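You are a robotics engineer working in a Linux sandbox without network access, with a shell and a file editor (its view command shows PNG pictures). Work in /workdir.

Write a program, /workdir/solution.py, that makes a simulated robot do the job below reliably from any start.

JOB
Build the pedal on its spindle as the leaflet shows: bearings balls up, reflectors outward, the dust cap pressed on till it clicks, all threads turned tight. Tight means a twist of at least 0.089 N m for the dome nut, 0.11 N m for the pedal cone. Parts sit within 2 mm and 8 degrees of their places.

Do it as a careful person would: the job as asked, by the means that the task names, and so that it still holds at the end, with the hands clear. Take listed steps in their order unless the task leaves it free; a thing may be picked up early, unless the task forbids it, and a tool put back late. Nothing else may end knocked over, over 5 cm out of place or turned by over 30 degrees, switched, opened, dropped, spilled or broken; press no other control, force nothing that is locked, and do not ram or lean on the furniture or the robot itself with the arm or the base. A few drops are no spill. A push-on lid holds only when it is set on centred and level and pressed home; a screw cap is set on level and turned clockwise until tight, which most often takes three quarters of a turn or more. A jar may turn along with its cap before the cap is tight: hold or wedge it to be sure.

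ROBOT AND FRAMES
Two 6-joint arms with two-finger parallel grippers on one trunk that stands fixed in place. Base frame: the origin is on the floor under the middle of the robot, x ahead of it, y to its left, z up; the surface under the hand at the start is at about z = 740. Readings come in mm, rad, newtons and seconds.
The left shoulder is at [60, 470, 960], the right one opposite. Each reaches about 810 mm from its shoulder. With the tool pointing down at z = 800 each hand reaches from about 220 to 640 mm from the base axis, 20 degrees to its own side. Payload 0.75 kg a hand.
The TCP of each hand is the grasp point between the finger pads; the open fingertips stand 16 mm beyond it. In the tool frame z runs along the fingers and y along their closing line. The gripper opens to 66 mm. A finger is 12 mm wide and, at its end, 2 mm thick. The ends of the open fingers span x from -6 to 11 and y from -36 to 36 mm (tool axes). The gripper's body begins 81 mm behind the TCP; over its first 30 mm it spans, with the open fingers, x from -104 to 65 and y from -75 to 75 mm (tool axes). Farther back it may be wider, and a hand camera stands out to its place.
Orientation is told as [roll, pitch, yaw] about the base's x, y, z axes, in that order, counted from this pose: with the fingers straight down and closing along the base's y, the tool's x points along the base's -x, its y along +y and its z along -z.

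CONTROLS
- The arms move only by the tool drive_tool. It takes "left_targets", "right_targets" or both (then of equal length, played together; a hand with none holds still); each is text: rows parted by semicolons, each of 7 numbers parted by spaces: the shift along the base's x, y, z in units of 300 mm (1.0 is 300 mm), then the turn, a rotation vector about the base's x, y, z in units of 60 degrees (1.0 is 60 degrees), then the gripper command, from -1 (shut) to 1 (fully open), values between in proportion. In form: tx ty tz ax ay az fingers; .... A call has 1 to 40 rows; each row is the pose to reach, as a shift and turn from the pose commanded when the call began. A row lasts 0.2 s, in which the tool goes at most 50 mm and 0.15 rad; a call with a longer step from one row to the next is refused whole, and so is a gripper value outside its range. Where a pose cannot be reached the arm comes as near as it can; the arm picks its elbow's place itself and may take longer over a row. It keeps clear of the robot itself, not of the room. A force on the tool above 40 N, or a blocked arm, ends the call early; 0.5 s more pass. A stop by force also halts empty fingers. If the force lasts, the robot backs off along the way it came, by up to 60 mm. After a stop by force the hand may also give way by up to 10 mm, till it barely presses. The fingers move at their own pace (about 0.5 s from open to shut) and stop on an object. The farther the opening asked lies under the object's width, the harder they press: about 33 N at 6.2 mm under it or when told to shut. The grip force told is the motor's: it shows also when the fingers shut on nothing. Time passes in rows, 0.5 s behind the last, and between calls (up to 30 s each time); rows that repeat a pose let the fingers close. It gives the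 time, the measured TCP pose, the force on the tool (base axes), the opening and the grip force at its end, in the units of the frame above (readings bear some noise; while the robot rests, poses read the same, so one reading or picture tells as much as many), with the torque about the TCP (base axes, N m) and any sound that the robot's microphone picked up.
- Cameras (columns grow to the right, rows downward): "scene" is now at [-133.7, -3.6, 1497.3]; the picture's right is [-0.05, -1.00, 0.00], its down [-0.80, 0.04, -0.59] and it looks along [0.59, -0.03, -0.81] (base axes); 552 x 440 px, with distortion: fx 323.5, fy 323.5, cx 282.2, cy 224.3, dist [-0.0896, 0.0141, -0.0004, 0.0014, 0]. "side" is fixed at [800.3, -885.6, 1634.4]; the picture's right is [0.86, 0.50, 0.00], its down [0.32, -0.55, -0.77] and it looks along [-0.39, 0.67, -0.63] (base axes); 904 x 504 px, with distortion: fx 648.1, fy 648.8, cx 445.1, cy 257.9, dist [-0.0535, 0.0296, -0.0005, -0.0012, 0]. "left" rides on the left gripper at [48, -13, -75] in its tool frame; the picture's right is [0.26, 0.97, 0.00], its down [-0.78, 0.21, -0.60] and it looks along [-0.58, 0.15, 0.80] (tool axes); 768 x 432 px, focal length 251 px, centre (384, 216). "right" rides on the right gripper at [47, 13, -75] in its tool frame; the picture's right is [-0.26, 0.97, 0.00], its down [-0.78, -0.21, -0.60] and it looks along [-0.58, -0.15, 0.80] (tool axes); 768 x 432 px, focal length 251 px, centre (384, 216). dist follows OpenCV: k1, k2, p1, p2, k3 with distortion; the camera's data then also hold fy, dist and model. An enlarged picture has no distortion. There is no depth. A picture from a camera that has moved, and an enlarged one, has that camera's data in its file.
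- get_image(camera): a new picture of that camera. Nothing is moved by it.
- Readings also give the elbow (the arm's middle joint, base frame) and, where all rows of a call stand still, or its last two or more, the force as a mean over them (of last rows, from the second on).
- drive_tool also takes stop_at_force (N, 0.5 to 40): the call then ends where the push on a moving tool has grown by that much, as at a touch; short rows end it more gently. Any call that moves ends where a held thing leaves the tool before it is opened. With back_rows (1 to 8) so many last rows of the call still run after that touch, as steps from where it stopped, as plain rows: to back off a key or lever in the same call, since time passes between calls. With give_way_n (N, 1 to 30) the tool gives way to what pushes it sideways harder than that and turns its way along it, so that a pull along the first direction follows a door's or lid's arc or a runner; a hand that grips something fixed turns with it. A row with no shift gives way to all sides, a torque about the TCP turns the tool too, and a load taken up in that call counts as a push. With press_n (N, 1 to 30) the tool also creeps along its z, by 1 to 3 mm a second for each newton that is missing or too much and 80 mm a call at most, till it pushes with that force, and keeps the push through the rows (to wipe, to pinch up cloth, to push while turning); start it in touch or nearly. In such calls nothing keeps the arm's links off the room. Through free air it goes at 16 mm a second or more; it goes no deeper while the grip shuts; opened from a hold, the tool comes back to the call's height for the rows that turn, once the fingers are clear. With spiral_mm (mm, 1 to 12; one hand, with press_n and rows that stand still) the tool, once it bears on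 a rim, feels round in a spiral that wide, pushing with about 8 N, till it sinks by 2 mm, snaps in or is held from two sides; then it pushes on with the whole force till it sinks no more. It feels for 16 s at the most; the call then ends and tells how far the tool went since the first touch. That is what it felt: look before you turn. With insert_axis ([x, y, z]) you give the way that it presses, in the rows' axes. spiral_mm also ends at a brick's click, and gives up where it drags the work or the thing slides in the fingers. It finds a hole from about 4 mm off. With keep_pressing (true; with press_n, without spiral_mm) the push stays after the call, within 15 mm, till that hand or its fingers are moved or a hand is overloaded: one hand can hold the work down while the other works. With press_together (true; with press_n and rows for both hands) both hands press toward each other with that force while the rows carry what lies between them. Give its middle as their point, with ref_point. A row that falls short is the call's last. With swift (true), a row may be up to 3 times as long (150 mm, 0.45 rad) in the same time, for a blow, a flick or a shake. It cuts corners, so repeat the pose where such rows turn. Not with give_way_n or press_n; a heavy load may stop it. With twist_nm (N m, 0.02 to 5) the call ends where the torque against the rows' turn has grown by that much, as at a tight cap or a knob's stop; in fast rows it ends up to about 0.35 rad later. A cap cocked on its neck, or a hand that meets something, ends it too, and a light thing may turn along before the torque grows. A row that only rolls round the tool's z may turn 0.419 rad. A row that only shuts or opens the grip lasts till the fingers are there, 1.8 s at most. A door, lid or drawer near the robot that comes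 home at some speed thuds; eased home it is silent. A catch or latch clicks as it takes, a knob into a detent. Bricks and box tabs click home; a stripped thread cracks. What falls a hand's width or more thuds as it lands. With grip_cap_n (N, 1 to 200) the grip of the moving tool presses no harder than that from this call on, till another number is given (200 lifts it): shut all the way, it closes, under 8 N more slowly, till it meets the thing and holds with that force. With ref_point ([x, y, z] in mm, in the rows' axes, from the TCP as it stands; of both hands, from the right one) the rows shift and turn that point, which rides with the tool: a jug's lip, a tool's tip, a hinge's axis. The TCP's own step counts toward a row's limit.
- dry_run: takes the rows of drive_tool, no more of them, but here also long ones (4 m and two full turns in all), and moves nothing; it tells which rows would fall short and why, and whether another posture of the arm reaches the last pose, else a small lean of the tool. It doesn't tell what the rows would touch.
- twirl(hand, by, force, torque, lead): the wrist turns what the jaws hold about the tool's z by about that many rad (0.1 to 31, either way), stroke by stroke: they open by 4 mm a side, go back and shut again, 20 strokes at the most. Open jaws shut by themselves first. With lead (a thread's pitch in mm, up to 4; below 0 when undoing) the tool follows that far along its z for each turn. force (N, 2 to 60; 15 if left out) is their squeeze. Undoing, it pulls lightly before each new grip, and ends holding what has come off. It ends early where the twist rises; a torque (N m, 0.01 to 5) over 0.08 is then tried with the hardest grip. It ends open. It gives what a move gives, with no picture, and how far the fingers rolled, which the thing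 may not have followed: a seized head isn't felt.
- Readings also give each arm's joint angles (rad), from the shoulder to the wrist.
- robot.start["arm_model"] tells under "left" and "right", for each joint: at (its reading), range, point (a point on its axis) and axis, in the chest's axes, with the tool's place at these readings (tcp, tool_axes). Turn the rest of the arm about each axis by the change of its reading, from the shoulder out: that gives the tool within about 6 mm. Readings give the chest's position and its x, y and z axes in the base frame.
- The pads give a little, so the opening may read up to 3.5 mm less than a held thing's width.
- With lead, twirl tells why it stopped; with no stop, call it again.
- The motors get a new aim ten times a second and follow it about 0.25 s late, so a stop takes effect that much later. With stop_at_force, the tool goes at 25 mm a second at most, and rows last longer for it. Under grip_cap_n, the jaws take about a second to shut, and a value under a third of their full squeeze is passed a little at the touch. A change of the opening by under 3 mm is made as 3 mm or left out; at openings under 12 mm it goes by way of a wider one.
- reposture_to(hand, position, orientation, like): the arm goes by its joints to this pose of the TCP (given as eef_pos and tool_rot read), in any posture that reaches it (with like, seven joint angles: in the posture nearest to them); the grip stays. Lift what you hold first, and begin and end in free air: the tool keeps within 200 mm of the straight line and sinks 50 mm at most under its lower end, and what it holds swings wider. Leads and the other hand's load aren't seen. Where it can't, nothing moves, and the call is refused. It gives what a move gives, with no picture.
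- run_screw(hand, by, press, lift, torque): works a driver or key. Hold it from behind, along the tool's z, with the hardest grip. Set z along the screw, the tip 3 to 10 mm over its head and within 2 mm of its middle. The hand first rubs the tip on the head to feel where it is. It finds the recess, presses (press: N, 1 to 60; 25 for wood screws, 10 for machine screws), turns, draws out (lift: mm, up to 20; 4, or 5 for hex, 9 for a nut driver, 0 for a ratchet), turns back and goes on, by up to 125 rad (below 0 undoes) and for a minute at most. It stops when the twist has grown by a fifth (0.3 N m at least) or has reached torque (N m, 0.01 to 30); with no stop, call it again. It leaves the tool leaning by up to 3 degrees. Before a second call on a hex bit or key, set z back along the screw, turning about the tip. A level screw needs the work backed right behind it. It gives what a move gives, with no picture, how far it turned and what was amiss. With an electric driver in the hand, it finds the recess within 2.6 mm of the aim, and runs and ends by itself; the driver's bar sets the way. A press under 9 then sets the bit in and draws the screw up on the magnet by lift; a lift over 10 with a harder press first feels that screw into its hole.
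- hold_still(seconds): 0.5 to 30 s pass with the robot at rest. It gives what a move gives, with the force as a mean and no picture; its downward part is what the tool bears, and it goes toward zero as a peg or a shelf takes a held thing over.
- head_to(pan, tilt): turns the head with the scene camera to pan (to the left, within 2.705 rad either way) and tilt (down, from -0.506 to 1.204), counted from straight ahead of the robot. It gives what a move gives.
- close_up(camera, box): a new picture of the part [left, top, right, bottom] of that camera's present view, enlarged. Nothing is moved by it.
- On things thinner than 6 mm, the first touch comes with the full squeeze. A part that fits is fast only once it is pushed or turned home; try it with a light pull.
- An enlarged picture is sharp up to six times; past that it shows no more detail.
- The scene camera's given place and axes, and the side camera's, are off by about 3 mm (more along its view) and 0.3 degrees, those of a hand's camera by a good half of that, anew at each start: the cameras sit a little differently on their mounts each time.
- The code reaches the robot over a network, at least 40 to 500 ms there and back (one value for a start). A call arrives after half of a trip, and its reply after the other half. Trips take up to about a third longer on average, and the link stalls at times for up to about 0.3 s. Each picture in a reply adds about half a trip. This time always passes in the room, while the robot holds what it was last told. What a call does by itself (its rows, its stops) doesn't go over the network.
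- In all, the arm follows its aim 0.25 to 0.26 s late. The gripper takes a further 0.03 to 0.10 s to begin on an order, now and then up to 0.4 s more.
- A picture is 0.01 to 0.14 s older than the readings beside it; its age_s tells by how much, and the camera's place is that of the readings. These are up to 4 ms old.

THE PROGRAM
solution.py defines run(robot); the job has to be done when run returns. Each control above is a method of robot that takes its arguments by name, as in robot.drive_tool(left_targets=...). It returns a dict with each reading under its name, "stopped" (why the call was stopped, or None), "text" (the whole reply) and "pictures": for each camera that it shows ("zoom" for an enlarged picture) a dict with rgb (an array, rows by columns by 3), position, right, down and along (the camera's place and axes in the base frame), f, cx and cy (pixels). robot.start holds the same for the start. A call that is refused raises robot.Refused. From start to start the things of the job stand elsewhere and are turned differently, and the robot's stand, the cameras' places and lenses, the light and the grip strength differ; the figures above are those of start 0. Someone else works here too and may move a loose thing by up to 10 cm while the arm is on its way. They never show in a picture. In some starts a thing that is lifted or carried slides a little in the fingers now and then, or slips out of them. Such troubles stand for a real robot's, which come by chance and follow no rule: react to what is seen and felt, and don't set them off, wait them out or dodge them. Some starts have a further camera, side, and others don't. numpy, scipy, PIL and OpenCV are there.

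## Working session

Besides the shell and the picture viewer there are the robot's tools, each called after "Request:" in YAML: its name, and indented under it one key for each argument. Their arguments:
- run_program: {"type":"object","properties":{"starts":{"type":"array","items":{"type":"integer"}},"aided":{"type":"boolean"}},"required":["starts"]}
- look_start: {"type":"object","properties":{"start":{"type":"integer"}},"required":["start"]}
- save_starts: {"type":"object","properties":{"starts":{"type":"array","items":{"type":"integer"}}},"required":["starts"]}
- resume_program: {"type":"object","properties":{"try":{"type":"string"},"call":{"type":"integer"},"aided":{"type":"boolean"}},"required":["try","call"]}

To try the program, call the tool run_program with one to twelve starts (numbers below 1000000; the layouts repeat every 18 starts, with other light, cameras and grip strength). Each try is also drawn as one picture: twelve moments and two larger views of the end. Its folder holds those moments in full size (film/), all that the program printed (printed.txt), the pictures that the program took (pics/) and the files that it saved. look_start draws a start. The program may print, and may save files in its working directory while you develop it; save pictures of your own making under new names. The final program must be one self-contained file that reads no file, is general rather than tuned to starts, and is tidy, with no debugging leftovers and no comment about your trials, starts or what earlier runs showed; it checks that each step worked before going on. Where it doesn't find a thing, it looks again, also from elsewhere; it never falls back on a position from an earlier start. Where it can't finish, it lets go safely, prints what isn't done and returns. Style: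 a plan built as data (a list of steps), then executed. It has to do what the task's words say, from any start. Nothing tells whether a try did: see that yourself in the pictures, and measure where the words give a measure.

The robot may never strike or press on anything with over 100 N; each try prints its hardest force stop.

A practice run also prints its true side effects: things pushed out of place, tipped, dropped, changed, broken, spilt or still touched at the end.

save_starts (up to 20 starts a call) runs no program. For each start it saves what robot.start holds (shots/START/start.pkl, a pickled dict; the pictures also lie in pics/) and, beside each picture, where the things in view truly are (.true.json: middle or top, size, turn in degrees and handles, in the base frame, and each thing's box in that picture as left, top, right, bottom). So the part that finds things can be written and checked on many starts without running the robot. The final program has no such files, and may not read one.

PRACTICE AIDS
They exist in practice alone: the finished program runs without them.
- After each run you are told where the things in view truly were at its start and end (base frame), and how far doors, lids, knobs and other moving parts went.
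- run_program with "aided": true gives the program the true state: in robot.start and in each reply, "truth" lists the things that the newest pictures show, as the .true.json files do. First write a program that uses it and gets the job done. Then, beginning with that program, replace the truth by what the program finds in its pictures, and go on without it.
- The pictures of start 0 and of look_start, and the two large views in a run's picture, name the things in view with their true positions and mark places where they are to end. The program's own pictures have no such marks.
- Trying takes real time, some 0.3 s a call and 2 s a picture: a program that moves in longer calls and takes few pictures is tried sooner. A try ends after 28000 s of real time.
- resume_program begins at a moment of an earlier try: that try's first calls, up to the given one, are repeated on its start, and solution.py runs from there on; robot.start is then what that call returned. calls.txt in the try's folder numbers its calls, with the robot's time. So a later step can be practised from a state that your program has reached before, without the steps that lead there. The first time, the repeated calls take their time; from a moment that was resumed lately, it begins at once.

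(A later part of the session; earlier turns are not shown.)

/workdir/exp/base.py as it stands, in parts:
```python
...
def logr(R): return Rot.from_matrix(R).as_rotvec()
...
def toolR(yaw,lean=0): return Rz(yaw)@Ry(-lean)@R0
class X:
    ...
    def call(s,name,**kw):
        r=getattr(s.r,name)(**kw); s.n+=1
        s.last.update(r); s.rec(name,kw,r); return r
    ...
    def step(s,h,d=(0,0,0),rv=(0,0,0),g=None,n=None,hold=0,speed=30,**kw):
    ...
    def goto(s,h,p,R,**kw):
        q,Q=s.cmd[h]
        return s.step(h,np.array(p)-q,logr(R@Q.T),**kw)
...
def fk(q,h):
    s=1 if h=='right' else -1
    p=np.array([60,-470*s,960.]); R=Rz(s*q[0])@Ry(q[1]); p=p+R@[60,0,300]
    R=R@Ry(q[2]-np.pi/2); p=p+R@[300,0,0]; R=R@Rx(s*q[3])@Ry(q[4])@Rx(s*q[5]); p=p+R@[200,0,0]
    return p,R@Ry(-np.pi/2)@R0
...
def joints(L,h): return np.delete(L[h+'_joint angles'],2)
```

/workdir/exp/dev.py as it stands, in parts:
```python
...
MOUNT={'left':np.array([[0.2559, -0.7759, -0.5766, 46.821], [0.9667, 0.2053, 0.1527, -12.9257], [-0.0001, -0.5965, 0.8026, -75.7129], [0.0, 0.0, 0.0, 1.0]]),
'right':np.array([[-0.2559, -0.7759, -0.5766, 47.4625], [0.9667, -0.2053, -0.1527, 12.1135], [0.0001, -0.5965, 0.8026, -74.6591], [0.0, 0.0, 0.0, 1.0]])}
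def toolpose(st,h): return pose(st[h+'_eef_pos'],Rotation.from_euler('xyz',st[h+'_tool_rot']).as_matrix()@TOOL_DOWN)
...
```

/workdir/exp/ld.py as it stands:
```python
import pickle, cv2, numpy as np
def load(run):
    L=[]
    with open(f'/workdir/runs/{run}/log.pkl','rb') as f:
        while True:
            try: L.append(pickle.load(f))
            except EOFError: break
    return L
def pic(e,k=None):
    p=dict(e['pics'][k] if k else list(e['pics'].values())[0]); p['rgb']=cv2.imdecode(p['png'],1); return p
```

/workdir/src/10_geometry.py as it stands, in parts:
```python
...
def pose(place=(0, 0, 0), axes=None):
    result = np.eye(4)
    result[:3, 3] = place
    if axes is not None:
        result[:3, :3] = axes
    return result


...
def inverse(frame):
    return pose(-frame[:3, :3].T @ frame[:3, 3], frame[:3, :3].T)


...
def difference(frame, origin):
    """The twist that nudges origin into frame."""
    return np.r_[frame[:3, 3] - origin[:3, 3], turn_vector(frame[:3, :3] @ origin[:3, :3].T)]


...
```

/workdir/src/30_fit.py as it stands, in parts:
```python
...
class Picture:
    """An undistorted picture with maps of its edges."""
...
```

```bash
cd /workdir/exp && cat > a3.py <<'EOF'
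import pickle,numpy as np
np.set_printoptions(suppress=True,linewidth=200,precision=2)
D={s:pickle.load(open(f'../runs/007_start{s}/data.pkl','rb')) for s in(5,14,2)}
ks=['arr',.8,.9,.95,1,-.6,-.7,-.75,-1,0,.05]
for i in list(range(0,11))+list(range(22,55)):
    print(f'{ks[i%11]!s:5}',' | '.join(' '.join(f'{v:5.1f}' for v in (D[s][i][h][1]-D[s][i][h][0])*1000) for s,h in((5,'left'),(5,'right'),(14,'right'),(2,'right'))))
EOF
python a3.py
```

```text
arr    -2.9   0.3  -2.4   6.6   3.6  -5.2 |   1.7  -2.6   1.3  -3.0   3.5   1.8 |   1.0  -2.7  -0.7   3.4   5.1  -0.2 |   3.8  -1.1  -2.3   0.2   5.5   5.8
0.8    -2.7   0.3  12.6  -4.9  -5.1  -2.6 |  -5.4   1.9  12.8  -0.1  -2.3  -6.8 |  -2.3  -1.5  18.6  -4.8  -9.2  -1.4 |  -1.8  -2.5  15.8  -2.7  -5.8   0.6
0.9    -3.1   3.9  12.0  -2.1  -3.0  -0.1 |  -3.1   0.0  15.6  -2.7  -4.5  -7.9 |  -3.7  -4.3  19.4  -2.9  -7.0  -4.4 |   0.9  -2.4  16.4  -6.1  -6.6   1.2
0.95   -3.2   3.0  11.4  -4.0  -3.0  -1.0 |  -4.5   2.0  15.0   0.1  -6.2  -4.8 |  -0.5  -1.9  17.5  -4.6  -8.2  -0.4 |   0.4  -1.7  15.4  -4.9  -8.3  -1.3
1       0.5  -1.6  15.9  -6.1  -5.5  -0.4 |  -4.0   1.7  12.6  -1.9  -5.0  -5.2 |  -1.7  -1.5  17.3  -1.0  -8.7  -3.3 |  -1.0   0.5  11.5  -0.4  -2.1   1.5
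-0.6   -1.2  30.6  -2.8   3.6   5.5  -0.6 |   3.9  30.8  -3.6   4.7   6.2   0.1 |   0.3  29.0  -1.4   4.2   0.8   0.6 |   0.5  25.6  -1.0   2.2   4.9   1.5
-0.7   -3.1  30.8  -4.2   0.8   7.1  -1.0 |   2.0  26.2  -0.9   3.6   2.3   2.1 |  -0.4  30.3  -4.8   2.6   4.1  -0.9 |   0.6  26.4  -1.8   1.7   7.0  -1.6
-0.75  -0.4  29.3  -3.3   0.4   6.4   3.7 |   1.8  27.7  -1.4   5.6   2.7   3.0 |  -0.3  32.1  -6.4   4.6   5.2  -3.8 |   1.5  27.6  -1.2   2.4   4.7  -1.2
-1      0.5  26.9   0.3   2.1   4.6   0.1 |   2.5  27.2  -2.6   4.3   7.2   4.2 |   1.7  28.6  -4.3   2.0   5.7   3.2 |   1.1  28.0  -0.8   4.2   3.6  -0.1
0      -5.7  -4.1  18.3  -1.4  -7.1  -5.1 |  -2.0   0.1  14.9  -7.5  -4.3  -2.3 |  -2.8  -2.1  16.6  -4.2  -3.1  -6.3 |  -0.6  -0.6  13.2  -4.2  -1.2  -3.2
0.05   -2.7  -3.6  16.0  -1.1  -4.9  -4.0 |  -1.4   4.1  11.0  -2.5  -1.4  -0.2 |   1.9   0.2  12.3  -4.7   0.4   4.8 |   0.1   1.5   9.8  -6.1  -0.4  -3.5
arr    -0.1   6.9   9.9  -0.4  -0.7   1.9 |   0.5   3.6  19.5  -1.5  -7.8   0.5 |  -1.1  -1.1  26.1  -3.4  -8.6   1.1 |  -0.3   2.5  16.0  -1.5  -4.3   2.8
0.8    -1.2   4.4  15.6  -4.6  -4.2  -1.6 |  -2.1   3.9  20.1  -4.0 -11.3  -2.6 |  -2.8   4.2  14.3  -3.3  -1.0  -0.0 |  -1.9   3.2  17.4  -5.9  -7.7  -1.3
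0.9     0.3   2.8  18.0  -8.4  -8.1  -2.0 |   0.2   5.5  16.3  -6.2  -7.4  -2.1 |  -2.9   3.6  16.4  -4.9  -3.7  -2.2 |  -0.4   7.1  11.3  -8.0  -2.8  -1.7
0.95   -1.2  12.5   2.5  -4.5   3.5  -5.2 |   0.2   9.0  10.9  -3.2  -0.7  -2.9 |  -2.5   1.4  17.8  -1.9  -5.2  -2.7 |  -1.5   9.7   5.6  -5.4   3.3  -3.5
1      -0.5   9.4   6.4  -3.2   0.6   0.5 |   0.4  13.4   4.8  -5.0   1.5  -4.6 |  -1.9   4.5  16.5  -3.6  -6.5  -3.1 |  -1.5   8.0   6.4  -5.5   1.4  -4.4
-0.6    2.8  48.6   4.0   0.5  -1.6   6.2 |   3.6  49.1  -4.5   3.5   8.1   0.6 |   3.4  48.0  -3.6   0.4   6.5   2.7 |   0.9  54.9 -11.2   4.7  12.8  -2.2
-0.7    1.2  53.1  -2.3   4.2   1.1   4.8 |   3.0  51.9  -4.5   4.4   8.4   2.4 |   3.2  50.4  -6.2   0.3   9.9   2.8 |   2.9  49.2  -2.5   0.1   4.4   3.6
-0.75   1.2  53.2  -4.0   6.2   4.2   5.7 |   4.5  44.6   3.8   0.7  -0.7   5.5 |   2.7  54.1 -10.8   1.4  13.4   5.2 |   2.1  50.0  -2.1   2.0   4.6   3.9
-1     -0.1  48.4   1.5   8.2   3.0  -0.7 |   2.0  47.0   0.6   5.9   1.5   0.6 |   2.1  48.2  -3.1   4.1   6.2   3.7 |   2.6  44.7   4.7  -1.1   0.0   1.9
0      -0.7   0.3  22.9  -2.0 -13.0  -5.6 |  -3.8   2.2  18.5  -3.6  -6.3  -2.7 |  -4.2  -1.3  28.1  -2.7 -12.5  -9.1 |  -2.4  -1.7  23.8  -0.8  -9.9  -0.3
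0.05   -1.3   6.6  13.9  -2.4  -5.9  -2.3 |  -2.5   5.7  13.5  -3.6  -6.5  -0.4 |  -3.1  -1.4  27.1  -2.5 -11.1  -7.1 |  -1.4  -1.3  23.2  -0.8 -11.5  -0.5
arr     2.2  17.0  -5.0  -0.6   6.4   5.3 |  -0.4   1.7  23.2  -0.1 -10.7   4.7 |  -1.6   8.8  11.4  -0.6  -1.8   5.5 |   1.0   3.7  18.1  -0.2   0.2   7.1
0.8    -2.6   0.2  24.8  -2.1 -10.0  -6.8 |  -0.8   5.6  18.6  -5.5  -9.0  -2.9 |  -0.7   1.6  21.9  -5.5  -8.4  -0.8 |  -1.4   3.7  19.9  -2.7  -8.2  -2.6
0.9    -1.5  -0.1  25.2  -5.5 -11.1  -7.7 |  -2.9   9.4   9.7  -3.8  -0.0  -6.7 |  -3.0   2.4  17.1  -2.7  -3.9  -5.1 |   0.0   6.6  12.2  -6.8  -3.7  -1.9
0.95   -2.3   7.7  12.0  -2.7  -0.8  -2.1 |  -2.9  11.4   5.0  -2.2   2.1  -7.7 |  -1.9   6.6  16.0  -4.8  -5.9  -4.9 |  -0.5   7.8  10.2  -4.9   0.1  -3.3
1      -1.9   4.7  15.3  -4.7  -2.6  -2.7 |  -3.9  10.7   5.7  -3.5  -0.0  -9.7 |  -2.2   2.3  22.9  -1.8 -10.2  -7.4 |  -0.3  13.9  -0.8  -6.2   4.4  -5.9
-0.6    1.8  52.1   3.7   1.9  -0.8   6.4 |   0.8  56.0  -9.1   6.0   8.6   2.0 |   2.9  58.4  -9.8   5.2   7.4   2.1 |   0.9  58.2  -8.3   5.5   8.3   0.2
-0.7    1.2  54.1   0.6   4.7  -1.3   0.7 |   1.9  50.9  -0.4   3.1   0.6   5.4 |   2.8  49.6   5.8   3.6  -3.5   4.5 |   0.3  51.4   4.3   6.0  -0.8   1.8
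-0.75   1.0  54.7  -0.6   5.2   2.0   3.7 |   2.0  54.2  -5.1   5.1   3.5   6.5 |   3.5  54.1  -2.4   0.6   1.7   4.3 |  -1.3  50.6   4.9   1.7  -0.6   1.6
-1      0.5  55.6  -4.0   6.4   5.3  -0.4 |   1.1  49.0   5.8   4.9  -1.6   4.3 |   3.1  49.9   6.6   3.3  -2.0   4.5 |   2.9  56.4  -4.3   3.0   3.7   1.2
0      -2.0   0.5  25.1  -2.7  -9.6  -8.9 |  -1.1   6.2  16.4  -3.6  -4.5  -4.9 |  -2.2   7.9  15.7  -3.6  -5.6  -7.0 |  -1.7   7.1  12.0   1.5  -2.5  -8.7
0.05   -0.2   0.4  25.7  -5.9 -13.2  -8.1 |  -1.4   6.9  13.5  -7.2  -2.6  -6.2 |  -1.8  11.8   7.4  -4.4  -1.1  -6.6 |  -0.6   6.8  10.4  -3.1  -2.4   0.5
arr     2.1  55.6  -5.3  -8.2   9.0  -3.2 |   0.1  53.6  -4.8  -0.3  10.0 -12.9 |   2.5  53.0  -2.3  -3.9   6.2  -3.7 |   2.5  52.8  -0.1  -3.6   2.8   0.0
0.8    -3.0   8.7  13.5  -5.5  -2.1  -2.7 |  -3.7  12.5   7.8  -1.9   0.1  -5.9 |  -1.3  10.2   7.3  -8.4   3.6   1.0 |  -2.7   5.6  19.2  -0.7  -6.6  -8.9
0.9    -1.0  11.6   2.8  -7.0   4.4   3.3 |  -3.3   7.0  13.3  -5.1  -2.6  -6.1 |  -1.4   9.8   6.8  -9.7   3.3  -0.4 |  -3.2   8.5   8.8  -4.3   1.1  -4.7
0.95   -1.6   8.1   7.6  -6.0   0.9   0.5 |  -2.0   4.9  15.8  -6.1  -4.1  -6.6 |  -2.1   9.2   7.8  -6.5   4.7  -2.4 |  -1.6   5.4  12.1  -7.0  -1.2  -4.9
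1      -2.4   6.4   8.1  -3.1   1.3  -1.9 |  -1.8  12.3   5.5  -6.7   4.6  -2.5 |  -1.7   9.2  10.1  -6.7   0.3  -3.0 |  -2.5  10.7   6.9  -5.7   3.7   0.8
-0.6    2.5  60.8 -11.0   0.1  11.6   3.8 |   3.7  49.7  -3.0  -2.7  10.2   4.5 |   1.5  57.8  -9.8   2.4   8.5   0.1 |   3.0  53.6  -1.9  -1.4   2.8   2.0
-0.7    3.6  57.7 -10.4  -2.1  12.6   6.5 |   1.1  47.5   4.0   2.7   5.9  -4.1 |   1.8  57.5  -8.9   5.1   8.3   2.1 |   2.9  54.1  -3.8  -0.1   5.2   1.4
-0.75   2.5  58.4 -11.4  -0.9  13.6   7.0 |   0.3  49.8   2.1   4.8   6.9  -2.2 |   3.5  51.6  -1.3  -0.7   0.5   4.5 |   2.6  54.7  -3.9   1.8   5.9   2.0
-1      1.5  55.1  -0.9   1.3   3.6   3.4 |   2.3  55.5  -8.5   5.9   9.5   0.4 |   3.9  55.3  -7.5   0.8   7.5   1.1 |   1.9  57.4 -11.3   0.5  12.0   1.6
0      -1.0   2.8  17.5  -6.2  -4.3  -7.9 |  -1.1   8.7  12.8  -5.1  -4.9  -0.9 |  -3.3   5.1  17.3  -3.9  -5.1  -3.8 |  -1.9   0.8  23.1  -3.0  -7.4  -6.2
0.05   -0.5   6.2  11.2  -5.8   0.4   4.3 |  -1.9   7.8  12.3  -6.6  -4.5  -0.8 |  -3.3   9.3  12.7  -2.1  -6.0  -5.1 |  -2.0   5.6  16.8  -3.4  -4.6  -5.2
```

```bash
cd /workdir/exp && cat > a3.py <<'EOF'
import pickle,numpy as np,base
np.set_printoptions(suppress=True,linewidth=200,precision=2)
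D={s:pickle.load(open(f'../runs/007_start{s}/data.pkl','rb')) for s in(5,14,2)}
ks=['arr',.8,.9,.95,1,-.6,-.7,-.75,-1,0,.05]
for i in list(range(0,11))+list(range(22,44)):
    print(f'{ks[i%11]!s:5}',' | '.join(' '.join(f'{v:3.0f}' for v in (D[s][i][h][2]-D[s][i][h][0])*1000) for s,h in((5,'left'),(5,'right'),(14,'left'),(14,'right'),(2,'right'))))
for s in D:
  for h in('left','right'):
    E=[]
    for d in D[s]:
        a=base.fk(d[h][1],h); b=base.fk(d[h][2],h); E.append(np.r_[a[0]-b[0],1000*base.logr(a[1]@b[1].T)])
    print(s,h,np.mean(E,0),np.std(E,0))
from dev import *
L=load('005_start0'); h='right'; E=[];G=[]
for e in L:
    if e['call']=='get_image' and e['kw']['camera']==h:
        told=Picture(pic(e)).told@inverse(MOUNT[h]); a=toolpose(e['state'],h); b=pose(*base.fk(base.joints(e['state'],h),h))
        E.append(difference(told,a)*[1,1,1,1e3,1e3,1e3]); G.append(difference(told,b)*[1,1,1,1e3,1e3,1e3])
print('pic-eef',np.mean(E,0),np.std(E,0)); print('pic-fk',np.mean(G,0),np.std(G,0))
print({k:v for k,v in pic(e if 0 else [e for e in L if e['call']=='get_image'][3]).items() if k not in('rgb','png')})
EOF
python a3.py
```

```text
arr    -2   2  -4   5   4  -6 |   1  -1   0  -3   3   1 |   5   2  -4   2   4   6 |   1  -1  -2   3   4  -1 |   3   1  -4   2   6   3
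0.8    -3   1  10  -4  -5  -5 |  -4   3  10  -1  -1  -8 |  -4   3   9  -1  -0  -6 |  -3  -0  17  -4 -10  -1 |  -1  -0  14  -2  -5   1
0.9    -5   6  10  -1  -4  -3 |  -3   2  14  -3  -4  -9 |  -3   2  12  -5  -4  -9 |  -5  -1  17  -1  -7  -5 |   1   1  16  -5  -7  -0
0.95   -4   5  11  -3  -4  -4 |  -4   5  13   0  -6  -5 |  -4   3  14  -1  -6  -4 |  -0  -1  16  -3  -7  -2 |  -0  -1  14  -5  -9  -4
1      -0   2  14  -5  -4  -2 |  -5   3  12  -2  -6  -6 |  -1   2  16  -3  -8  -2 |  -1   2  16   0  -8  -4 |  -1   2  10   0  -2  -0
-0.6   -2  31  -4   5   6  -3 |   5  33  -6   5   6   1 |   5  30  -4   3   4   8 |  -1  30  -2   5   1  -1 |   1  30  -4   3   6   1
-0.7   -2  32  -6   0   6  -0 |   1  29  -2   4   3   1 |   3  32  -7   4   8   3 |  -0  32  -7   2   5  -2 |   1  29  -4   2   6  -2
-0.75  -1  32  -5   2   8   2 |   2  30  -3   6   3   3 |   2  28  -2   0   5   5 |   1  33  -7   4   7  -4 |   1  30  -3   2   5  -2
-1     -0  29   0   3   4  -2 |   2  29  -4   3   8   5 |   2  31  -6   5   4   3 |   2  29  -6   2   6   3 |  -0  29  -2   5   4  -2
0      -6  -3  17  -2  -6  -6 |  -1   2  12  -9  -2  -4 |  -2   2  15  -7  -6  -6 |  -4  -1  15  -3  -2  -9 |  -1   1  12  -5  -1  -2
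0.05   -2  -2  14  -2  -4  -4 |  -2   6   9  -2  -1  -3 |  -3  -1  18   0  -8  -8 |   2   1  11  -4   1   3 |  -0   3   9  -5  -1  -4
arr    -1   9   7   0  -0   1 |  -1   9  12  -2  -3  -1 |   3  11   8  -5  -0  -2 |  -1  -0  26  -3 -10   1 |  -1   6  14  -2  -3   3
0.8    -1   8  10  -4  -0  -3 |  -1   8  16  -4  -9  -3 |  -1   8  17  -4  -5  -3 |  -3   8  10  -4  -0   1 |  -3   5  16  -6  -7  -1
0.9     1   8  12  -8  -4  -3 |   1   9  12  -6  -4  -3 |   1   8  17  -8  -6  -3 |  -3   6  16  -5  -4  -2 |  -1   9  10  -6  -4  -3
0.95    0  15  -0  -5   4  -5 |   0  13   7  -3   1  -5 |   0  13   6   0   3  -4 |  -2   3  18  -1  -6  -4 |  -2  12   6  -5   3  -4
1      -1  12   3  -3   2   0 |   0  16   3  -5   2  -6 |  -1  14   5   0   1  -6 |  -1   5  17  -3  -8  -4 |  -1  10   3  -7   2  -6
-0.6    3  52   0   1   2   4 |   5  50  -4   3   7   1 |   1  49  -2   7   2   4 |   3  50  -7   1   9   1 |   1  57 -13   5  14  -3
-0.7    1  58  -7   4   6   3 |   3  55  -9   4  11   3 |   3  49  -2   2   4   0 |   3  53  -7   0  11   3 |   3  51  -4   0   6   1
-0.75   1  56  -7   6   8   5 |   4  45   4   0  -1   3 |   2  52  -5   4   6   0 |   2  56 -10   2  13   3 |   2  52  -3   2   4   3
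-1      0  52  -2   7   5  -1 |   2  50  -2   7   4  -1 |   4  57 -13   5  11   6 |   2  50  -4   5   5   3 |   2  48   1  -2   2  -1
0      -1   4  21  -2 -10  -6 |  -4   6  15  -3  -5  -2 |   1   2  24  -7 -10  -4 |  -4   2  24  -2 -10  -9 |  -2   2  19   0  -7  -2
0.05   -2  10  12  -2  -5  -3 |  -2  10  11  -4  -5  -1 |   0   1  26  -7 -10  -3 |  -3   1  26  -2 -10  -9 |  -2   1  21  -2  -9  -1
arr     3  18  -7  -2   6   5 |  -1   4  21  -0 -12   3 |   1  13   5  -0   2   1 |  -1  11   7  -0   1   5 |   1   6  16  -0   1   6
0.8    -3   3  19  -2  -9  -6 |  -1   9  16  -6  -7  -3 |  -1   7  21  -4 -10  -1 |  -1   5  17  -6  -7  -3 |  -1   7  14  -4  -5  -3
0.9    -1   1  24  -6 -13  -9 |  -3  13   4  -5   3  -7 |  -1   6  21  -3  -9  -5 |  -3   4  17  -5  -4  -5 |   1   8  11  -6  -4  -3
0.95   -2  10   9  -3   1  -2 |  -2  14   1  -3   4  -7 |  -2   7  20  -5 -11  -5 |  -2   8  16  -5  -6  -5 |   0  12   4  -5   3  -5
1      -1   7  12  -5  -1  -2 |  -3  11   5  -3  -1  -9 |  -1  11  12  -5  -5  -7 |  -1   5  19  -2  -8  -7 |  -1  16  -3  -7   6  -6
-0.6    3  54   2   1  -2   6 |   1  58 -12   5   9   1 |   1  58 -12   5   7   2 |   3  60 -11   5   7   1 |   1  60  -9   5   7  -1
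-0.7    1  57  -4   4   1   1 |   3  53  -4   2   2   5 |   1  46  10   4  -8  -2 |   3  53   1   4  -3   3 |   1  55   1   5   1   1
-0.75   1  56  -2   4   1   1 |   2  56  -7   4   3   7 |   2  49   4   6   1  -0 |   4  55  -2  -0  -1   5 |  -1  53   4  -0  -1  -0
-1      0  57  -7   5   6  -1 |   2  52   3   5  -1   3 |   2  57  -9   5   6  -2 |   4  52   5   2  -3   3 |   2  57  -6   2   2   1
0      -2   1  28  -3 -13  -9 |  -1  10  10  -5  -1  -4 |  -1  10  12  -9  -5  -2 |  -2  10  14  -3  -5  -8 |  -1   8  10  -0  -3  -9
0.05    0   5  20  -5 -10  -8 |  -2  10  11  -7  -1  -6 |  -2  12   9  -9  -5  -1 |  -2  14   7  -4  -1  -6 |   0   7  13  -4  -5  -1
5 left [-0.3   0.    0.43 -0.15 -0.7   0.73] [0.2  0.32 0.34 0.91 1.37 1.01]
5 right [-0.3  -0.1   0.51  0.26 -0.75 -0.73] [0.18 0.38 0.36 0.95 1.04 1.06]
14 left [-0.32 -0.02  0.37  0.01 -0.39  0.71] [0.23 0.28 0.3  0.94 1.08 1.05]
14 right [-0.27 -0.06  0.47 -0.07 -0.53 -0.68] [0.26 0.3  0.35 0.85 1.17 0.99]
2 left [-0.31  0.04  0.44  0.   -0.74  0.96] [0.22 0.33 0.42 0.94 1.28 1.17]
2 right [-0.29 -0.05  0.47  0.01 -0.64 -0.9 ] [0.22 0.3  0.35 0.99 1.16 0.95]
pic-eef [-0.04 -0.01 -0.01  0.24  0.4  -0.62] [0.13 0.12 0.19 0.56 0.63 0.77]
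pic-fk [-0.1  -0.37  0.68  1.07 -0.17 -2.07] [0.24 0.23 0.21 0.71 0.64 0.79]
{'position': array([ 333.7, -101.1, 1014. ]), 'right': array([-0.59,  0.8 ,  0.01]), 'down': array([0.65, 0.47, 0.6 ]), 'along': array([ 0.48,  0.36, -0.8 ]), 'f': 250.8, 'cx': 384.0, 'cy': 216.0, 'age_s': 0.035}
```

```bash
cd /workdir && cat > exp/e4.py <<'EOF'
def run(robot):
    x=X(robot); t0=time.time(); out=open('texts.txt','w'); h='right'
    x.goto('right',(350,-400,1000),toolR(0))
    p0=np.array([560,-470,980.])
    r=x.call('reposture_to',hand=h,position=list(p0),orientation=[0,0,0]); x.cmd[h]=(p0,toolR(0))
    def show(tag):
        p,R=x.pose(h); q,Q=x.cmd[h]
        print(tag,x.last['time_s'],' '.join(f'{v:5.1f}' for v in [*(p-q),*(1000*logr(R@Q.T))]),'|',' '.join(f'{v:5.1f}' for v in x.last[h+'_wrist_force']),x.last[h+'_wrist_torque'],x.last['stopped'] or '',file=out)
    def pre():
        x.goto(h,p0+[0,-10,40],toolR(0)); x.goto(h,p0,toolR(0),speed=8); show('pre')
    pre()
    for i in range(6): x.step(h); show('zero')
    for i in range(12): x.step(h,(0,0.1,-0.1)); show('0.1')
    for rep in range(2):
        pre()
        for i in range(12): x.step(h,(0,1,-1)); show('1')
    pre()
    for i in range(10): x.step(h,(0,1,-1),hold=3); show('1h')
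    pre()
    for i in range(10): x.step(h,(0,1,-1),n=6); show('1n')
    pre()
    for i in range(10): x.step(h,(0,1,-1),stop_at_force=30); show('1f')
    pre()
    for i in range(10): x.step(h,(0,4,-4)); show('4')
    pre()
    for i in range(10): x.step(h,(0,0,-3)); show('z3')
    pre()
    r=x.step(h,press_n=3); show('press'); print(r['text'],file=out)
    x.step(h); show('zero')
    print(time.time()-t0)
EOF
cat exp/base.py exp/e4.py > solution.py
```

```text
(no output)
```

Request:
run_program:
  starts: [5]
  aided: true

```text
start 5: the program ran to its end; ended at 139 s after 114 calls; force stops 0; side effects: none; picture: runs/008_start5/film.png
truly, at the start (base frame, mm): pedal spindle middle [477.0, 121.0, 805.0], turned -22.0 degrees; blue seal middle [467.0, -68.0, 758.0], turned -77.0 degrees; pedal bearing middle [480.0, -123.0, 760.0], turned -77.0 degrees; studded end plate middle [584.0, 470.0, 785.0], turned 47.0 degrees; pedal barrel middle [491.0, 278.0, 782.0], turned 11.0 degrees; rubber tread block middle [499.0, 322.0, 782.0], turned -117.0 degrees; amber reflector middle [612.0, -175.0, 779.0], turned -77.0 degrees; rubber tread block middle [464.0, 371.0, 782.0], turned 103.0 degrees; amber reflector middle [623.0, -221.0, 779.0], turned -77.0 degrees; outer end plate middle [411.0, 428.0, 762.0], turned -81.0 degrees; pedal washer middle [494.0, -182.0, 759.0], turned -77.0 degrees; pedal washer middle [506.0, -235.0, 759.0], turned -77.0 degrees; pedal bearing middle [550.0, -163.0, 760.0], turned -77.0 degrees; dome nut middle [579.0, -138.0, 756.0], turned -100.0 degrees; dome nut middle [522.0, -92.0, 756.0], turned 27.0 degrees; pedal cone middle [608.0, -269.0, 750.0], turned 7.0 degrees
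truly, at the end (base frame, mm): pedal spindle middle [477.0, 121.0, 805.0], turned -22.0 degrees; blue seal middle [467.0, -68.0, 758.0], turned -77.0 degrees; pedal bearing middle [480.0, -123.0, 760.0], turned -77.0 degrees; studded end plate middle [584.0, 470.0, 785.0], turned 47.0 degrees; pedal barrel middle [491.0, 278.0, 782.0], turned 11.0 degrees; rubber tread block middle [499.0, 322.0, 782.0], turned -117.0 degrees; amber reflector middle [612.0, -175.0, 779.0], turned -77.0 degrees; rubber tread block middle [464.0, 371.0, 782.0], turned 103.0 degrees; amber reflector middle [623.0, -221.0, 779.0], turned -77.0 degrees; outer end plate middle [411.0, 428.0, 762.0], turned -81.0 degrees; pedal washer middle [494.0, -182.0, 759.0], turned -77.0 degrees; pedal washer middle [506.0, -235.0, 759.0], turned -77.0 degrees; pedal bearing middle [550.0, -163.0, 760.0], turned -77.0 degrees; dome nut middle [579.0, -138.0, 756.0], turned -100.0 degrees; dome nut middle [522.0, -92.0, 756.0], turned 27.0 degrees; pedal cone middle [608.0, -269.0, 750.0], turned 7.0 degrees
78.47598314285278
```

```bash
cd /workdir; cat $(ls -td runs/*/ | head -1)texts.txt
```

```text
pre 7.8  -0.8  -2.5  -4.8  -5.0  14.0   0.0 |   6.3  -1.1   6.5 [-0.05, 0.4, 0.02] 
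zero 8.7  -0.8  -2.5  -4.9  -5.0  14.0   0.0 |   6.6  -0.5   5.3 [-0.04, 0.41, 0.04] 
zero 9.7  -0.8  -2.5  -4.9  -5.0  14.0   0.0 |   6.4  -0.5   5.5 [-0.05, 0.39, 0.05] 
zero 10.6  -0.8  -2.5  -4.9  -5.0  14.0   0.0 |   5.9  -1.3   4.7 [-0.04, 0.38, 0.0] 
zero 11.6  -0.8  -2.5  -4.9  -5.0  14.0   0.0 |   5.2  -1.3   6.5 [-0.09, 0.38, 0.0] 
zero 12.6  -0.8  -2.5  -4.9  -5.0  14.0   0.0 |   6.4  -1.0   5.1 [-0.08, 0.4, 0.01] 
zero 13.5  -0.8  -2.5  -4.9  -5.0  14.0   0.0 |   6.1  -0.7   4.9 [-0.05, 0.46, 0.05] 
0.1 14.5  -0.7  -2.2  -4.8  -5.0  14.0   0.0 |   2.8  -0.1   4.4 [-0.03, 0.38, 0.0] 
0.1 15.4  -0.7  -2.3  -4.7  -5.0  14.0   0.0 |   1.6   0.2   5.3 [-0.09, 0.42, 0.02] 
0.1 16.4  -0.5  -2.1  -5.0  -5.0  10.0   0.0 |   4.7  -0.9   6.9 [-0.09, 0.41, 0.02] 
0.1 17.3  -0.5  -2.2  -4.9  -5.0  10.0   0.0 |   5.2  -0.8   6.0 [-0.05, 0.44, 0.03] 
0.1 18.3  -0.5  -2.3  -4.8  -5.0  10.0   0.0 |   5.4  -0.9   5.1 [-0.07, 0.4, 0.03] 
0.1 19.3  -0.3  -1.1  -4.7  -5.0  10.0   0.0 |  -3.5  -1.1   1.7 [-0.07, 0.12, 0.05] 
0.1 20.2  -0.7  -1.0  -5.2  -5.0  14.0   0.0 |   6.3  -0.5   4.4 [-0.05, 0.39, 0.0] 
0.1 21.2  -0.8  -1.1  -5.1  -5.0  14.0   0.0 |   0.0  -1.1   3.4 [-0.06, 0.34, 0.0] 
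0.1 22.1  -0.6  -0.9  -5.0  -5.0  12.0  -2.0 |   4.2   0.0   3.9 [-0.05, 0.4, 0.03] 
0.1 23.1  -0.6  -1.0  -5.0  -5.0  12.0  -2.0 |   5.0  -0.8   4.2 [-0.04, 0.41, 0.08] 
0.1 24.0  -1.1  -1.2  -6.2  -5.0  16.0  -2.0 |   8.3  -0.5   4.9 [-0.08, 0.4, -0.01] 
0.1 25.0  -1.1  -1.0  -6.2  -5.0  16.0  -2.0 |   3.6  -0.1   4.0 [-0.07, 0.4, 0.07] 
pre 28.1  -0.8  -1.6  -6.0  -5.0  16.0   0.0 |   7.7  -1.1   5.4 [-0.06, 0.38, 0.02] 
1 29.2  -0.5  -1.3  -5.8  -5.0  14.0   0.0 |   3.8   0.8   3.8 [-0.04, 0.29, 0.01] 
1 30.2  -0.5  -1.9  -4.8  -5.0  14.0  -2.0 |   3.3  -0.8   4.8 [-0.06, 0.41, 0.0] 
1 31.1   0.1  -1.5  -4.1  -5.0  11.0  -2.0 |   4.8  -0.4   5.5 [-0.06, 0.36, 0.0] 
1 32.1  -0.6  -1.4  -4.9  -5.0  12.0  -2.0 |  -0.2  -1.1   3.4 [-0.06, 0.35, 0.04] 
1 33.1   0.1  -1.4  -4.0  -5.0  11.0  -2.0 |   4.7  -0.4   5.0 [-0.07, 0.39, 0.03] 
1 34.0  -0.2  -1.1  -3.0  -5.0  11.0  -2.0 |   0.1  -0.6   3.8 [-0.05, 0.36, 0.05] 
1 35.0   0.1  -2.0  -3.2  -5.0   9.0  -2.0 |   3.7  -0.3   5.3 [-0.06, 0.4, 0.02] 
1 35.9  -0.6  -1.8  -3.8  -5.0  12.0   0.0 |   4.3  -0.6   5.4 [-0.07, 0.41, 0.06] 
1 36.9  -0.1  -1.6  -3.1  -5.0  11.0   0.0 |   4.3   0.7   6.5 [-0.06, 0.38, 0.03] 
1 37.8  -0.6  -1.3  -4.9  -5.0  12.0   0.0 |   4.0  -0.9   5.2 [-0.07, 0.35, 0.03] 
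1 38.8  -0.4  -2.1  -3.9  -5.0  11.0   0.0 |   4.2  -1.1   5.4 [-0.05, 0.38, 0.03] 
1 39.7  -0.1  -1.6  -3.2  -5.0   9.0   0.0 |   3.7  -0.1   5.5 [-0.03, 0.37, 0.02] 
pre 42.8   0.3  -1.3  -7.5  -5.0  19.0   0.0 |   8.7  -1.2   5.8 [-0.02, 0.4, 0.04] 
1 43.8   0.3  -2.2  -6.8  -5.0  18.0   0.0 |   9.0  -0.9   4.3 [-0.05, 0.41, 0.03] 
1 44.7   0.2  -1.4  -8.2  -5.0  19.0  -1.0 |   9.6  -1.6   4.9 [-0.06, 0.4, 0.0] 
1 45.7  -0.1  -0.7  -7.5  -5.0  19.0  -1.0 |   5.1  -0.8   4.8 [-0.07, 0.37, 0.06] 
1 46.6   0.2  -1.5  -6.9  -5.0  18.0  -2.0 |   7.7  -1.6   5.6 [-0.08, 0.38, 0.02] 
1 47.6  -0.3  -1.7  -8.3  -5.0  19.0  -1.0 |   9.4  -0.7   4.5 [-0.07, 0.4, 0.01] 
1 48.5  -0.1  -1.2  -7.4  -5.0  19.0  -1.0 |   7.4  -0.4   4.4 [-0.03, 0.38, 0.0] 
1 49.5   0.1  -2.1  -6.9  -5.0  17.0  -2.0 |   7.1   0.0   4.4 [-0.06, 0.41, 0.04] 
1 50.4  -0.7  -1.9  -8.6  -5.0  21.0   0.1 |   8.3  -0.6   4.4 [-0.05, 0.41, 0.04] 
1 51.4  -0.5  -1.5  -7.7  -5.0  19.0   0.0 |   8.6  -1.2   4.1 [-0.02, 0.41, 0.01] 
1 52.3  -0.1  -1.3  -7.1  -5.0  17.0   0.0 |   8.0  -0.6   5.6 [-0.07, 0.4, 0.05] 
1 53.3  -0.1  -1.9  -7.3  -5.0  17.0   0.0 |   7.6   0.1   5.5 [-0.04, 0.4, 0.02] 
1 54.2  -0.4  -1.4  -7.8  -5.0  17.0   0.0 |   8.0  -1.0   5.1 [-0.05, 0.36, 0.06] 
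pre 57.3   0.1  -2.0  -8.0  -5.0  21.0   0.1 |   8.8  -0.9   5.4 [-0.06, 0.37, 0.0] 
1h 58.9  -0.6  -1.2  -9.7  -5.0  23.0   0.1 |  10.5  -0.6   5.5 [-0.04, 0.4, 0.01] 
1h 60.4  -0.3  -1.0  -8.9  -5.0  21.0  -1.9 |   6.8  -0.4   4.2 [-0.07, 0.4, 0.05] 
1h 62.0   0.1  -1.8  -8.2  -5.0  19.0  -2.0 |   9.2  -0.6   5.4 [-0.06, 0.43, 0.03] 
1h 63.5  -0.9  -1.4  -9.7  -5.0  23.0  -1.9 |  10.2  -0.1   5.1 [-0.09, 0.37, 0.04] 
1h 65.1  -0.6  -1.2  -8.6  -5.0  21.0  -1.9 |   8.0  -0.7   4.3 [-0.07, 0.4, 0.05] 
1h 66.7  -0.3  -1.3  -7.9  -5.0  21.0  -1.9 |   8.9  -0.9   5.5 [-0.07, 0.39, 0.04] 
1h 68.2   0.0  -1.1  -7.8  -5.0  19.0   0.0 |   9.2  -0.4   5.2 [-0.05, 0.41, 0.01] 
1h 69.8  -1.0  -1.7  -8.6  -5.0  21.0   0.1 |   9.9   0.0   5.3 [-0.09, 0.36, 0.02] 
1h 71.3  -0.6  -1.5  -8.3  -5.0  19.0   0.0 |   9.0   0.0   5.3 [-0.02, 0.37, 0.07] 
1h 72.8  -0.5  -1.2  -8.1  -5.0  17.0   0.0 |   4.5  -1.4   3.7 [-0.03, 0.26, 0.05] 
pre 75.9  -0.6  -0.8  -8.9  -5.0  22.0   0.1 |  10.1  -0.9   4.9 [-0.08, 0.37, 0.03] 
1n 77.9  -0.8  -1.2 -10.1  -5.0  22.0  -1.9 |   9.4  -0.8   4.5 [-0.07, 0.4, 0.0] 
1n 79.8  -0.5  -1.8  -9.3  -5.0  21.0  -1.9 |   6.3  -0.4   3.1 [-0.04, 0.36, 0.05] 
1n 81.8  -0.2  -1.9  -8.5  -5.0  19.0  -2.0 |   0.8  -0.7   1.1 [-0.04, 0.11, -0.02] 
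1n 83.7   0.1  -1.3  -7.8  -5.0  18.0  -2.0 |   8.0  -1.5   5.7 [-0.09, 0.39, 0.03] 
1n 85.7  -0.5  -2.3  -8.7  -6.0  21.0  -1.9 |   5.7   0.1   4.0 [-0.1, 0.26, 0.03] 
1n 87.7  -1.1  -2.6  -9.9  -5.0  23.0  -1.9 |  10.0  -0.3   4.2 [-0.05, 0.42, 0.01] 
1n 89.6  -1.1  -2.3  -9.6  -5.0  23.0  -1.9 |   9.8   0.1   4.9 [-0.03, 0.39, 0.03] 
1n 91.5  -1.0  -1.9  -9.1  -5.0  21.0   0.1 |   9.7  -0.6   5.0 [-0.06, 0.38, 0.01] 
1n 93.5  -0.6  -1.6  -8.6  -5.0  19.0   0.0 |   3.5  -0.4   2.8 [-0.03, 0.18, 0.04] 
1n 95.5  -0.4  -2.1  -7.6  -5.0  19.0   0.0 |   6.6   0.0   5.3 [-0.08, 0.39, 0.04] 
pre 98.7  -0.5  -1.6  -9.5  -5.0  23.0   0.1 |  10.2  -0.4   4.8 [-0.07, 0.38, 0.03] 
1f 99.6  -0.1  -2.2  -8.5  -5.0  21.0   0.1 |   9.9  -0.8   3.9 [-0.08, 0.38, 0.01] 
1f 100.6  -0.6  -1.7  -9.5  -6.0  23.0   0.1 |  10.4  -0.6   5.0 [-0.02, 0.41, 0.06] 
1f 101.5  -0.3  -2.4  -8.6  -5.0  21.0  -1.9 |   9.2  -1.6   4.4 [-0.04, 0.38, 0.03] 
1f 102.5  -0.4  -2.2  -8.8  -5.0  21.0  -1.9 |   7.0   0.0   3.5 [-0.07, 0.4, 0.06] 
1f 103.4  -0.2  -2.1  -7.9  -5.0  19.0  -2.0 |   8.8  -0.7   4.4 [-0.03, 0.37, 0.02] 
1f 104.4   0.1  -1.6  -7.5  -5.0  17.0  -2.0 |   8.0  -0.6   5.0 [-0.08, 0.38, 0.01] 
1f 105.4   0.5  -1.8  -7.3  -5.0  17.0   0.0 |   7.5  -1.0   5.2 [-0.06, 0.39, 0.04] 
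1f 106.3  -0.1  -2.3  -8.5  -5.0  19.0   0.0 |   8.3   0.1   5.2 [-0.04, 0.4, 0.03] 
1f 107.2  -0.9  -1.5  -8.8  -5.0  21.0   0.1 |   5.8  -1.2   4.0 [-0.04, 0.38, 0.02] 
1f 108.2  -0.6  -2.1  -8.4  -5.0  19.0   0.0 |   8.8  -0.8   3.9 [-0.05, 0.42, 0.05] 
pre 111.3  -0.7  -1.5  -9.7  -5.0  23.0   0.1 |  11.2  -0.6   5.0 [-0.05, 0.39, 0.03] 
4 112.3  -1.6  -1.7 -10.2  -5.0  25.0  -1.9 |  13.2  -1.3   5.4 [-0.05, 0.4, 0.05] 
4 113.2  -0.9  -2.0  -9.0  -5.0  21.0   0.1 |  10.2   0.1   5.4 [-0.05, 0.41, 0.06] 
4 114.2  -0.4  -2.0  -7.4  -5.0  17.0   0.0 |   8.5  -0.3   4.8 [-0.03, 0.37, 0.04] 
4 115.2  -1.3  -1.9  -8.4  -5.0  19.0   0.0 |   8.5  -0.2   5.3 [-0.05, 0.39, 0.01] 
4 116.1  -1.1  -1.8  -6.9  -5.0  18.0  -2.0 |   7.9   0.2   4.6 [-0.02, 0.38, 0.04] 
4 117.1  -1.0  -2.0  -5.0  -5.0  14.0   0.0 |   6.1  -0.1   5.2 [-0.05, 0.38, 0.01] 
4 118.0  -1.3  -1.5  -4.4  -5.0  13.0   0.0 |   4.4   0.1   5.2 [-0.07, 0.32, 0.02] 
4 119.0  -0.8  -1.6  -2.1  -5.0   9.0   0.0 |   3.9  -1.1   5.3 [-0.07, 0.37, 0.06] 
4 119.9  -1.1  -1.9  -3.3  -5.0  10.0  -2.0 |   3.5  -0.3   5.9 [-0.05, 0.38, 0.04] 
4 120.9  -0.9  -2.2  -2.2  -5.0   9.0   0.0 |   2.7  -0.5   4.9 [-0.03, 0.42, 0.03] 
pre 124.4  -0.7  -2.1 -12.6  -5.0  30.0   0.1 |  13.3  -0.1   4.5 [-0.07, 0.36, 0.07] 
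z3 125.3  -0.5  -1.8 -11.2  -5.0  28.0   0.1 |  12.8  -0.8   4.7 [-0.06, 0.38, 0.02] 
z3 126.3  -0.1  -1.4 -10.9  -5.0  24.0   0.1 |  11.3  -1.3   4.3 [-0.06, 0.42, 0.04] 
z3 127.3  -1.0  -1.2 -12.6  -5.0  28.0   0.1 |  12.3  -0.7   4.9 [-0.05, 0.39, 0.02] 
z3 128.2  -0.3  -1.2 -10.6  -5.0  25.0   0.1 |   6.7  -0.6   4.8 [-0.05, 0.41, 0.02] 
z3 129.2  -1.1  -1.0 -11.5  -5.0  26.0   0.1 |  11.8  -0.5   4.6 [-0.07, 0.39, 0.05] 
z3 130.1  -0.5  -0.9  -9.9  -5.0  23.0   0.1 |  10.0  -0.2   5.9 [-0.06, 0.37, 0.03] 
z3 131.1  -0.7  -1.0  -9.5  -5.0  21.0   0.1 |   9.4  -0.8   4.9 [-0.1, 0.37, 0.01] 
z3 132.0  -0.7  -1.2  -9.0  -5.0  21.0   0.1 |  10.0   0.0   4.0 [-0.04, 0.43, 0.01] 
z3 133.0  -1.0  -0.9  -8.3  -5.0  21.0   0.1 |   9.3  -0.3   3.0 [-0.04, 0.4, 0.01] 
z3 133.9  -1.3  -1.2  -8.6  -5.0  21.0   0.1 |   9.2   0.4   5.0 [-0.1, 0.4, 0.05] 
pre 137.2  -0.5  -1.9 -11.4  -5.0  28.0   0.1 |  12.4  -0.7   4.7 [-0.02, 0.38, 0.03] 
press 138.2   0.1  -1.4 -12.6  -5.0  26.0   0.1 |  12.0  -0.3   4.6 [-0.03, 0.38, 0.01] 
time_s: 138.2
left_eef_pos: [371.1, 192.0, 986.1]
left_tool_rot: [0.009, 0.009, -0.001]
left_wrist_force: [4.0, -3.5, 2.5]
left_wrist_torque: [0.28, 0.22, 0.04]
left_finger_gap: 66.1
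left_gripper_force: 0.0
left_joint angles: [0.73, 0.223, 0.0, 1.527, 0.0, 1.405, 0.726]
left_elbow: [152.8, 387.0, 1239.1]
right_eef_pos: [560.1, -471.4, 967.4]
right_tool_rot: [-0.005, 0.026, 0.0]
right_wrist_force: [12.0, -0.3, 4.6]
right_wrist_torque: [-0.03, 0.38, 0.01]
right_finger_gap: 66.1
right_gripper_force: 0.1
right_joint angles: [-0.002, 0.543, 0.0, 1.093, -0.005, 1.534, -0.002]
right_elbow: [266.1, -470.0, 1186.0]
right joints allow a turn about the tool's z of: [2.967, -2.967]
chest position: [-0.2, 0.2, 960.0]
chest axes: [[1.0, 0.0, 0.0], [0.0, 1.0, 0.0], [0.0, 0.0, 1.0]]
head pan, tilt: [-0.03, 1.023]
zero 139.1   0.1  -1.4 -12.6  -5.0  26.0   0.1 |  12.0   0.1   5.3 [-0.03, 0.42, 0.03] 
```

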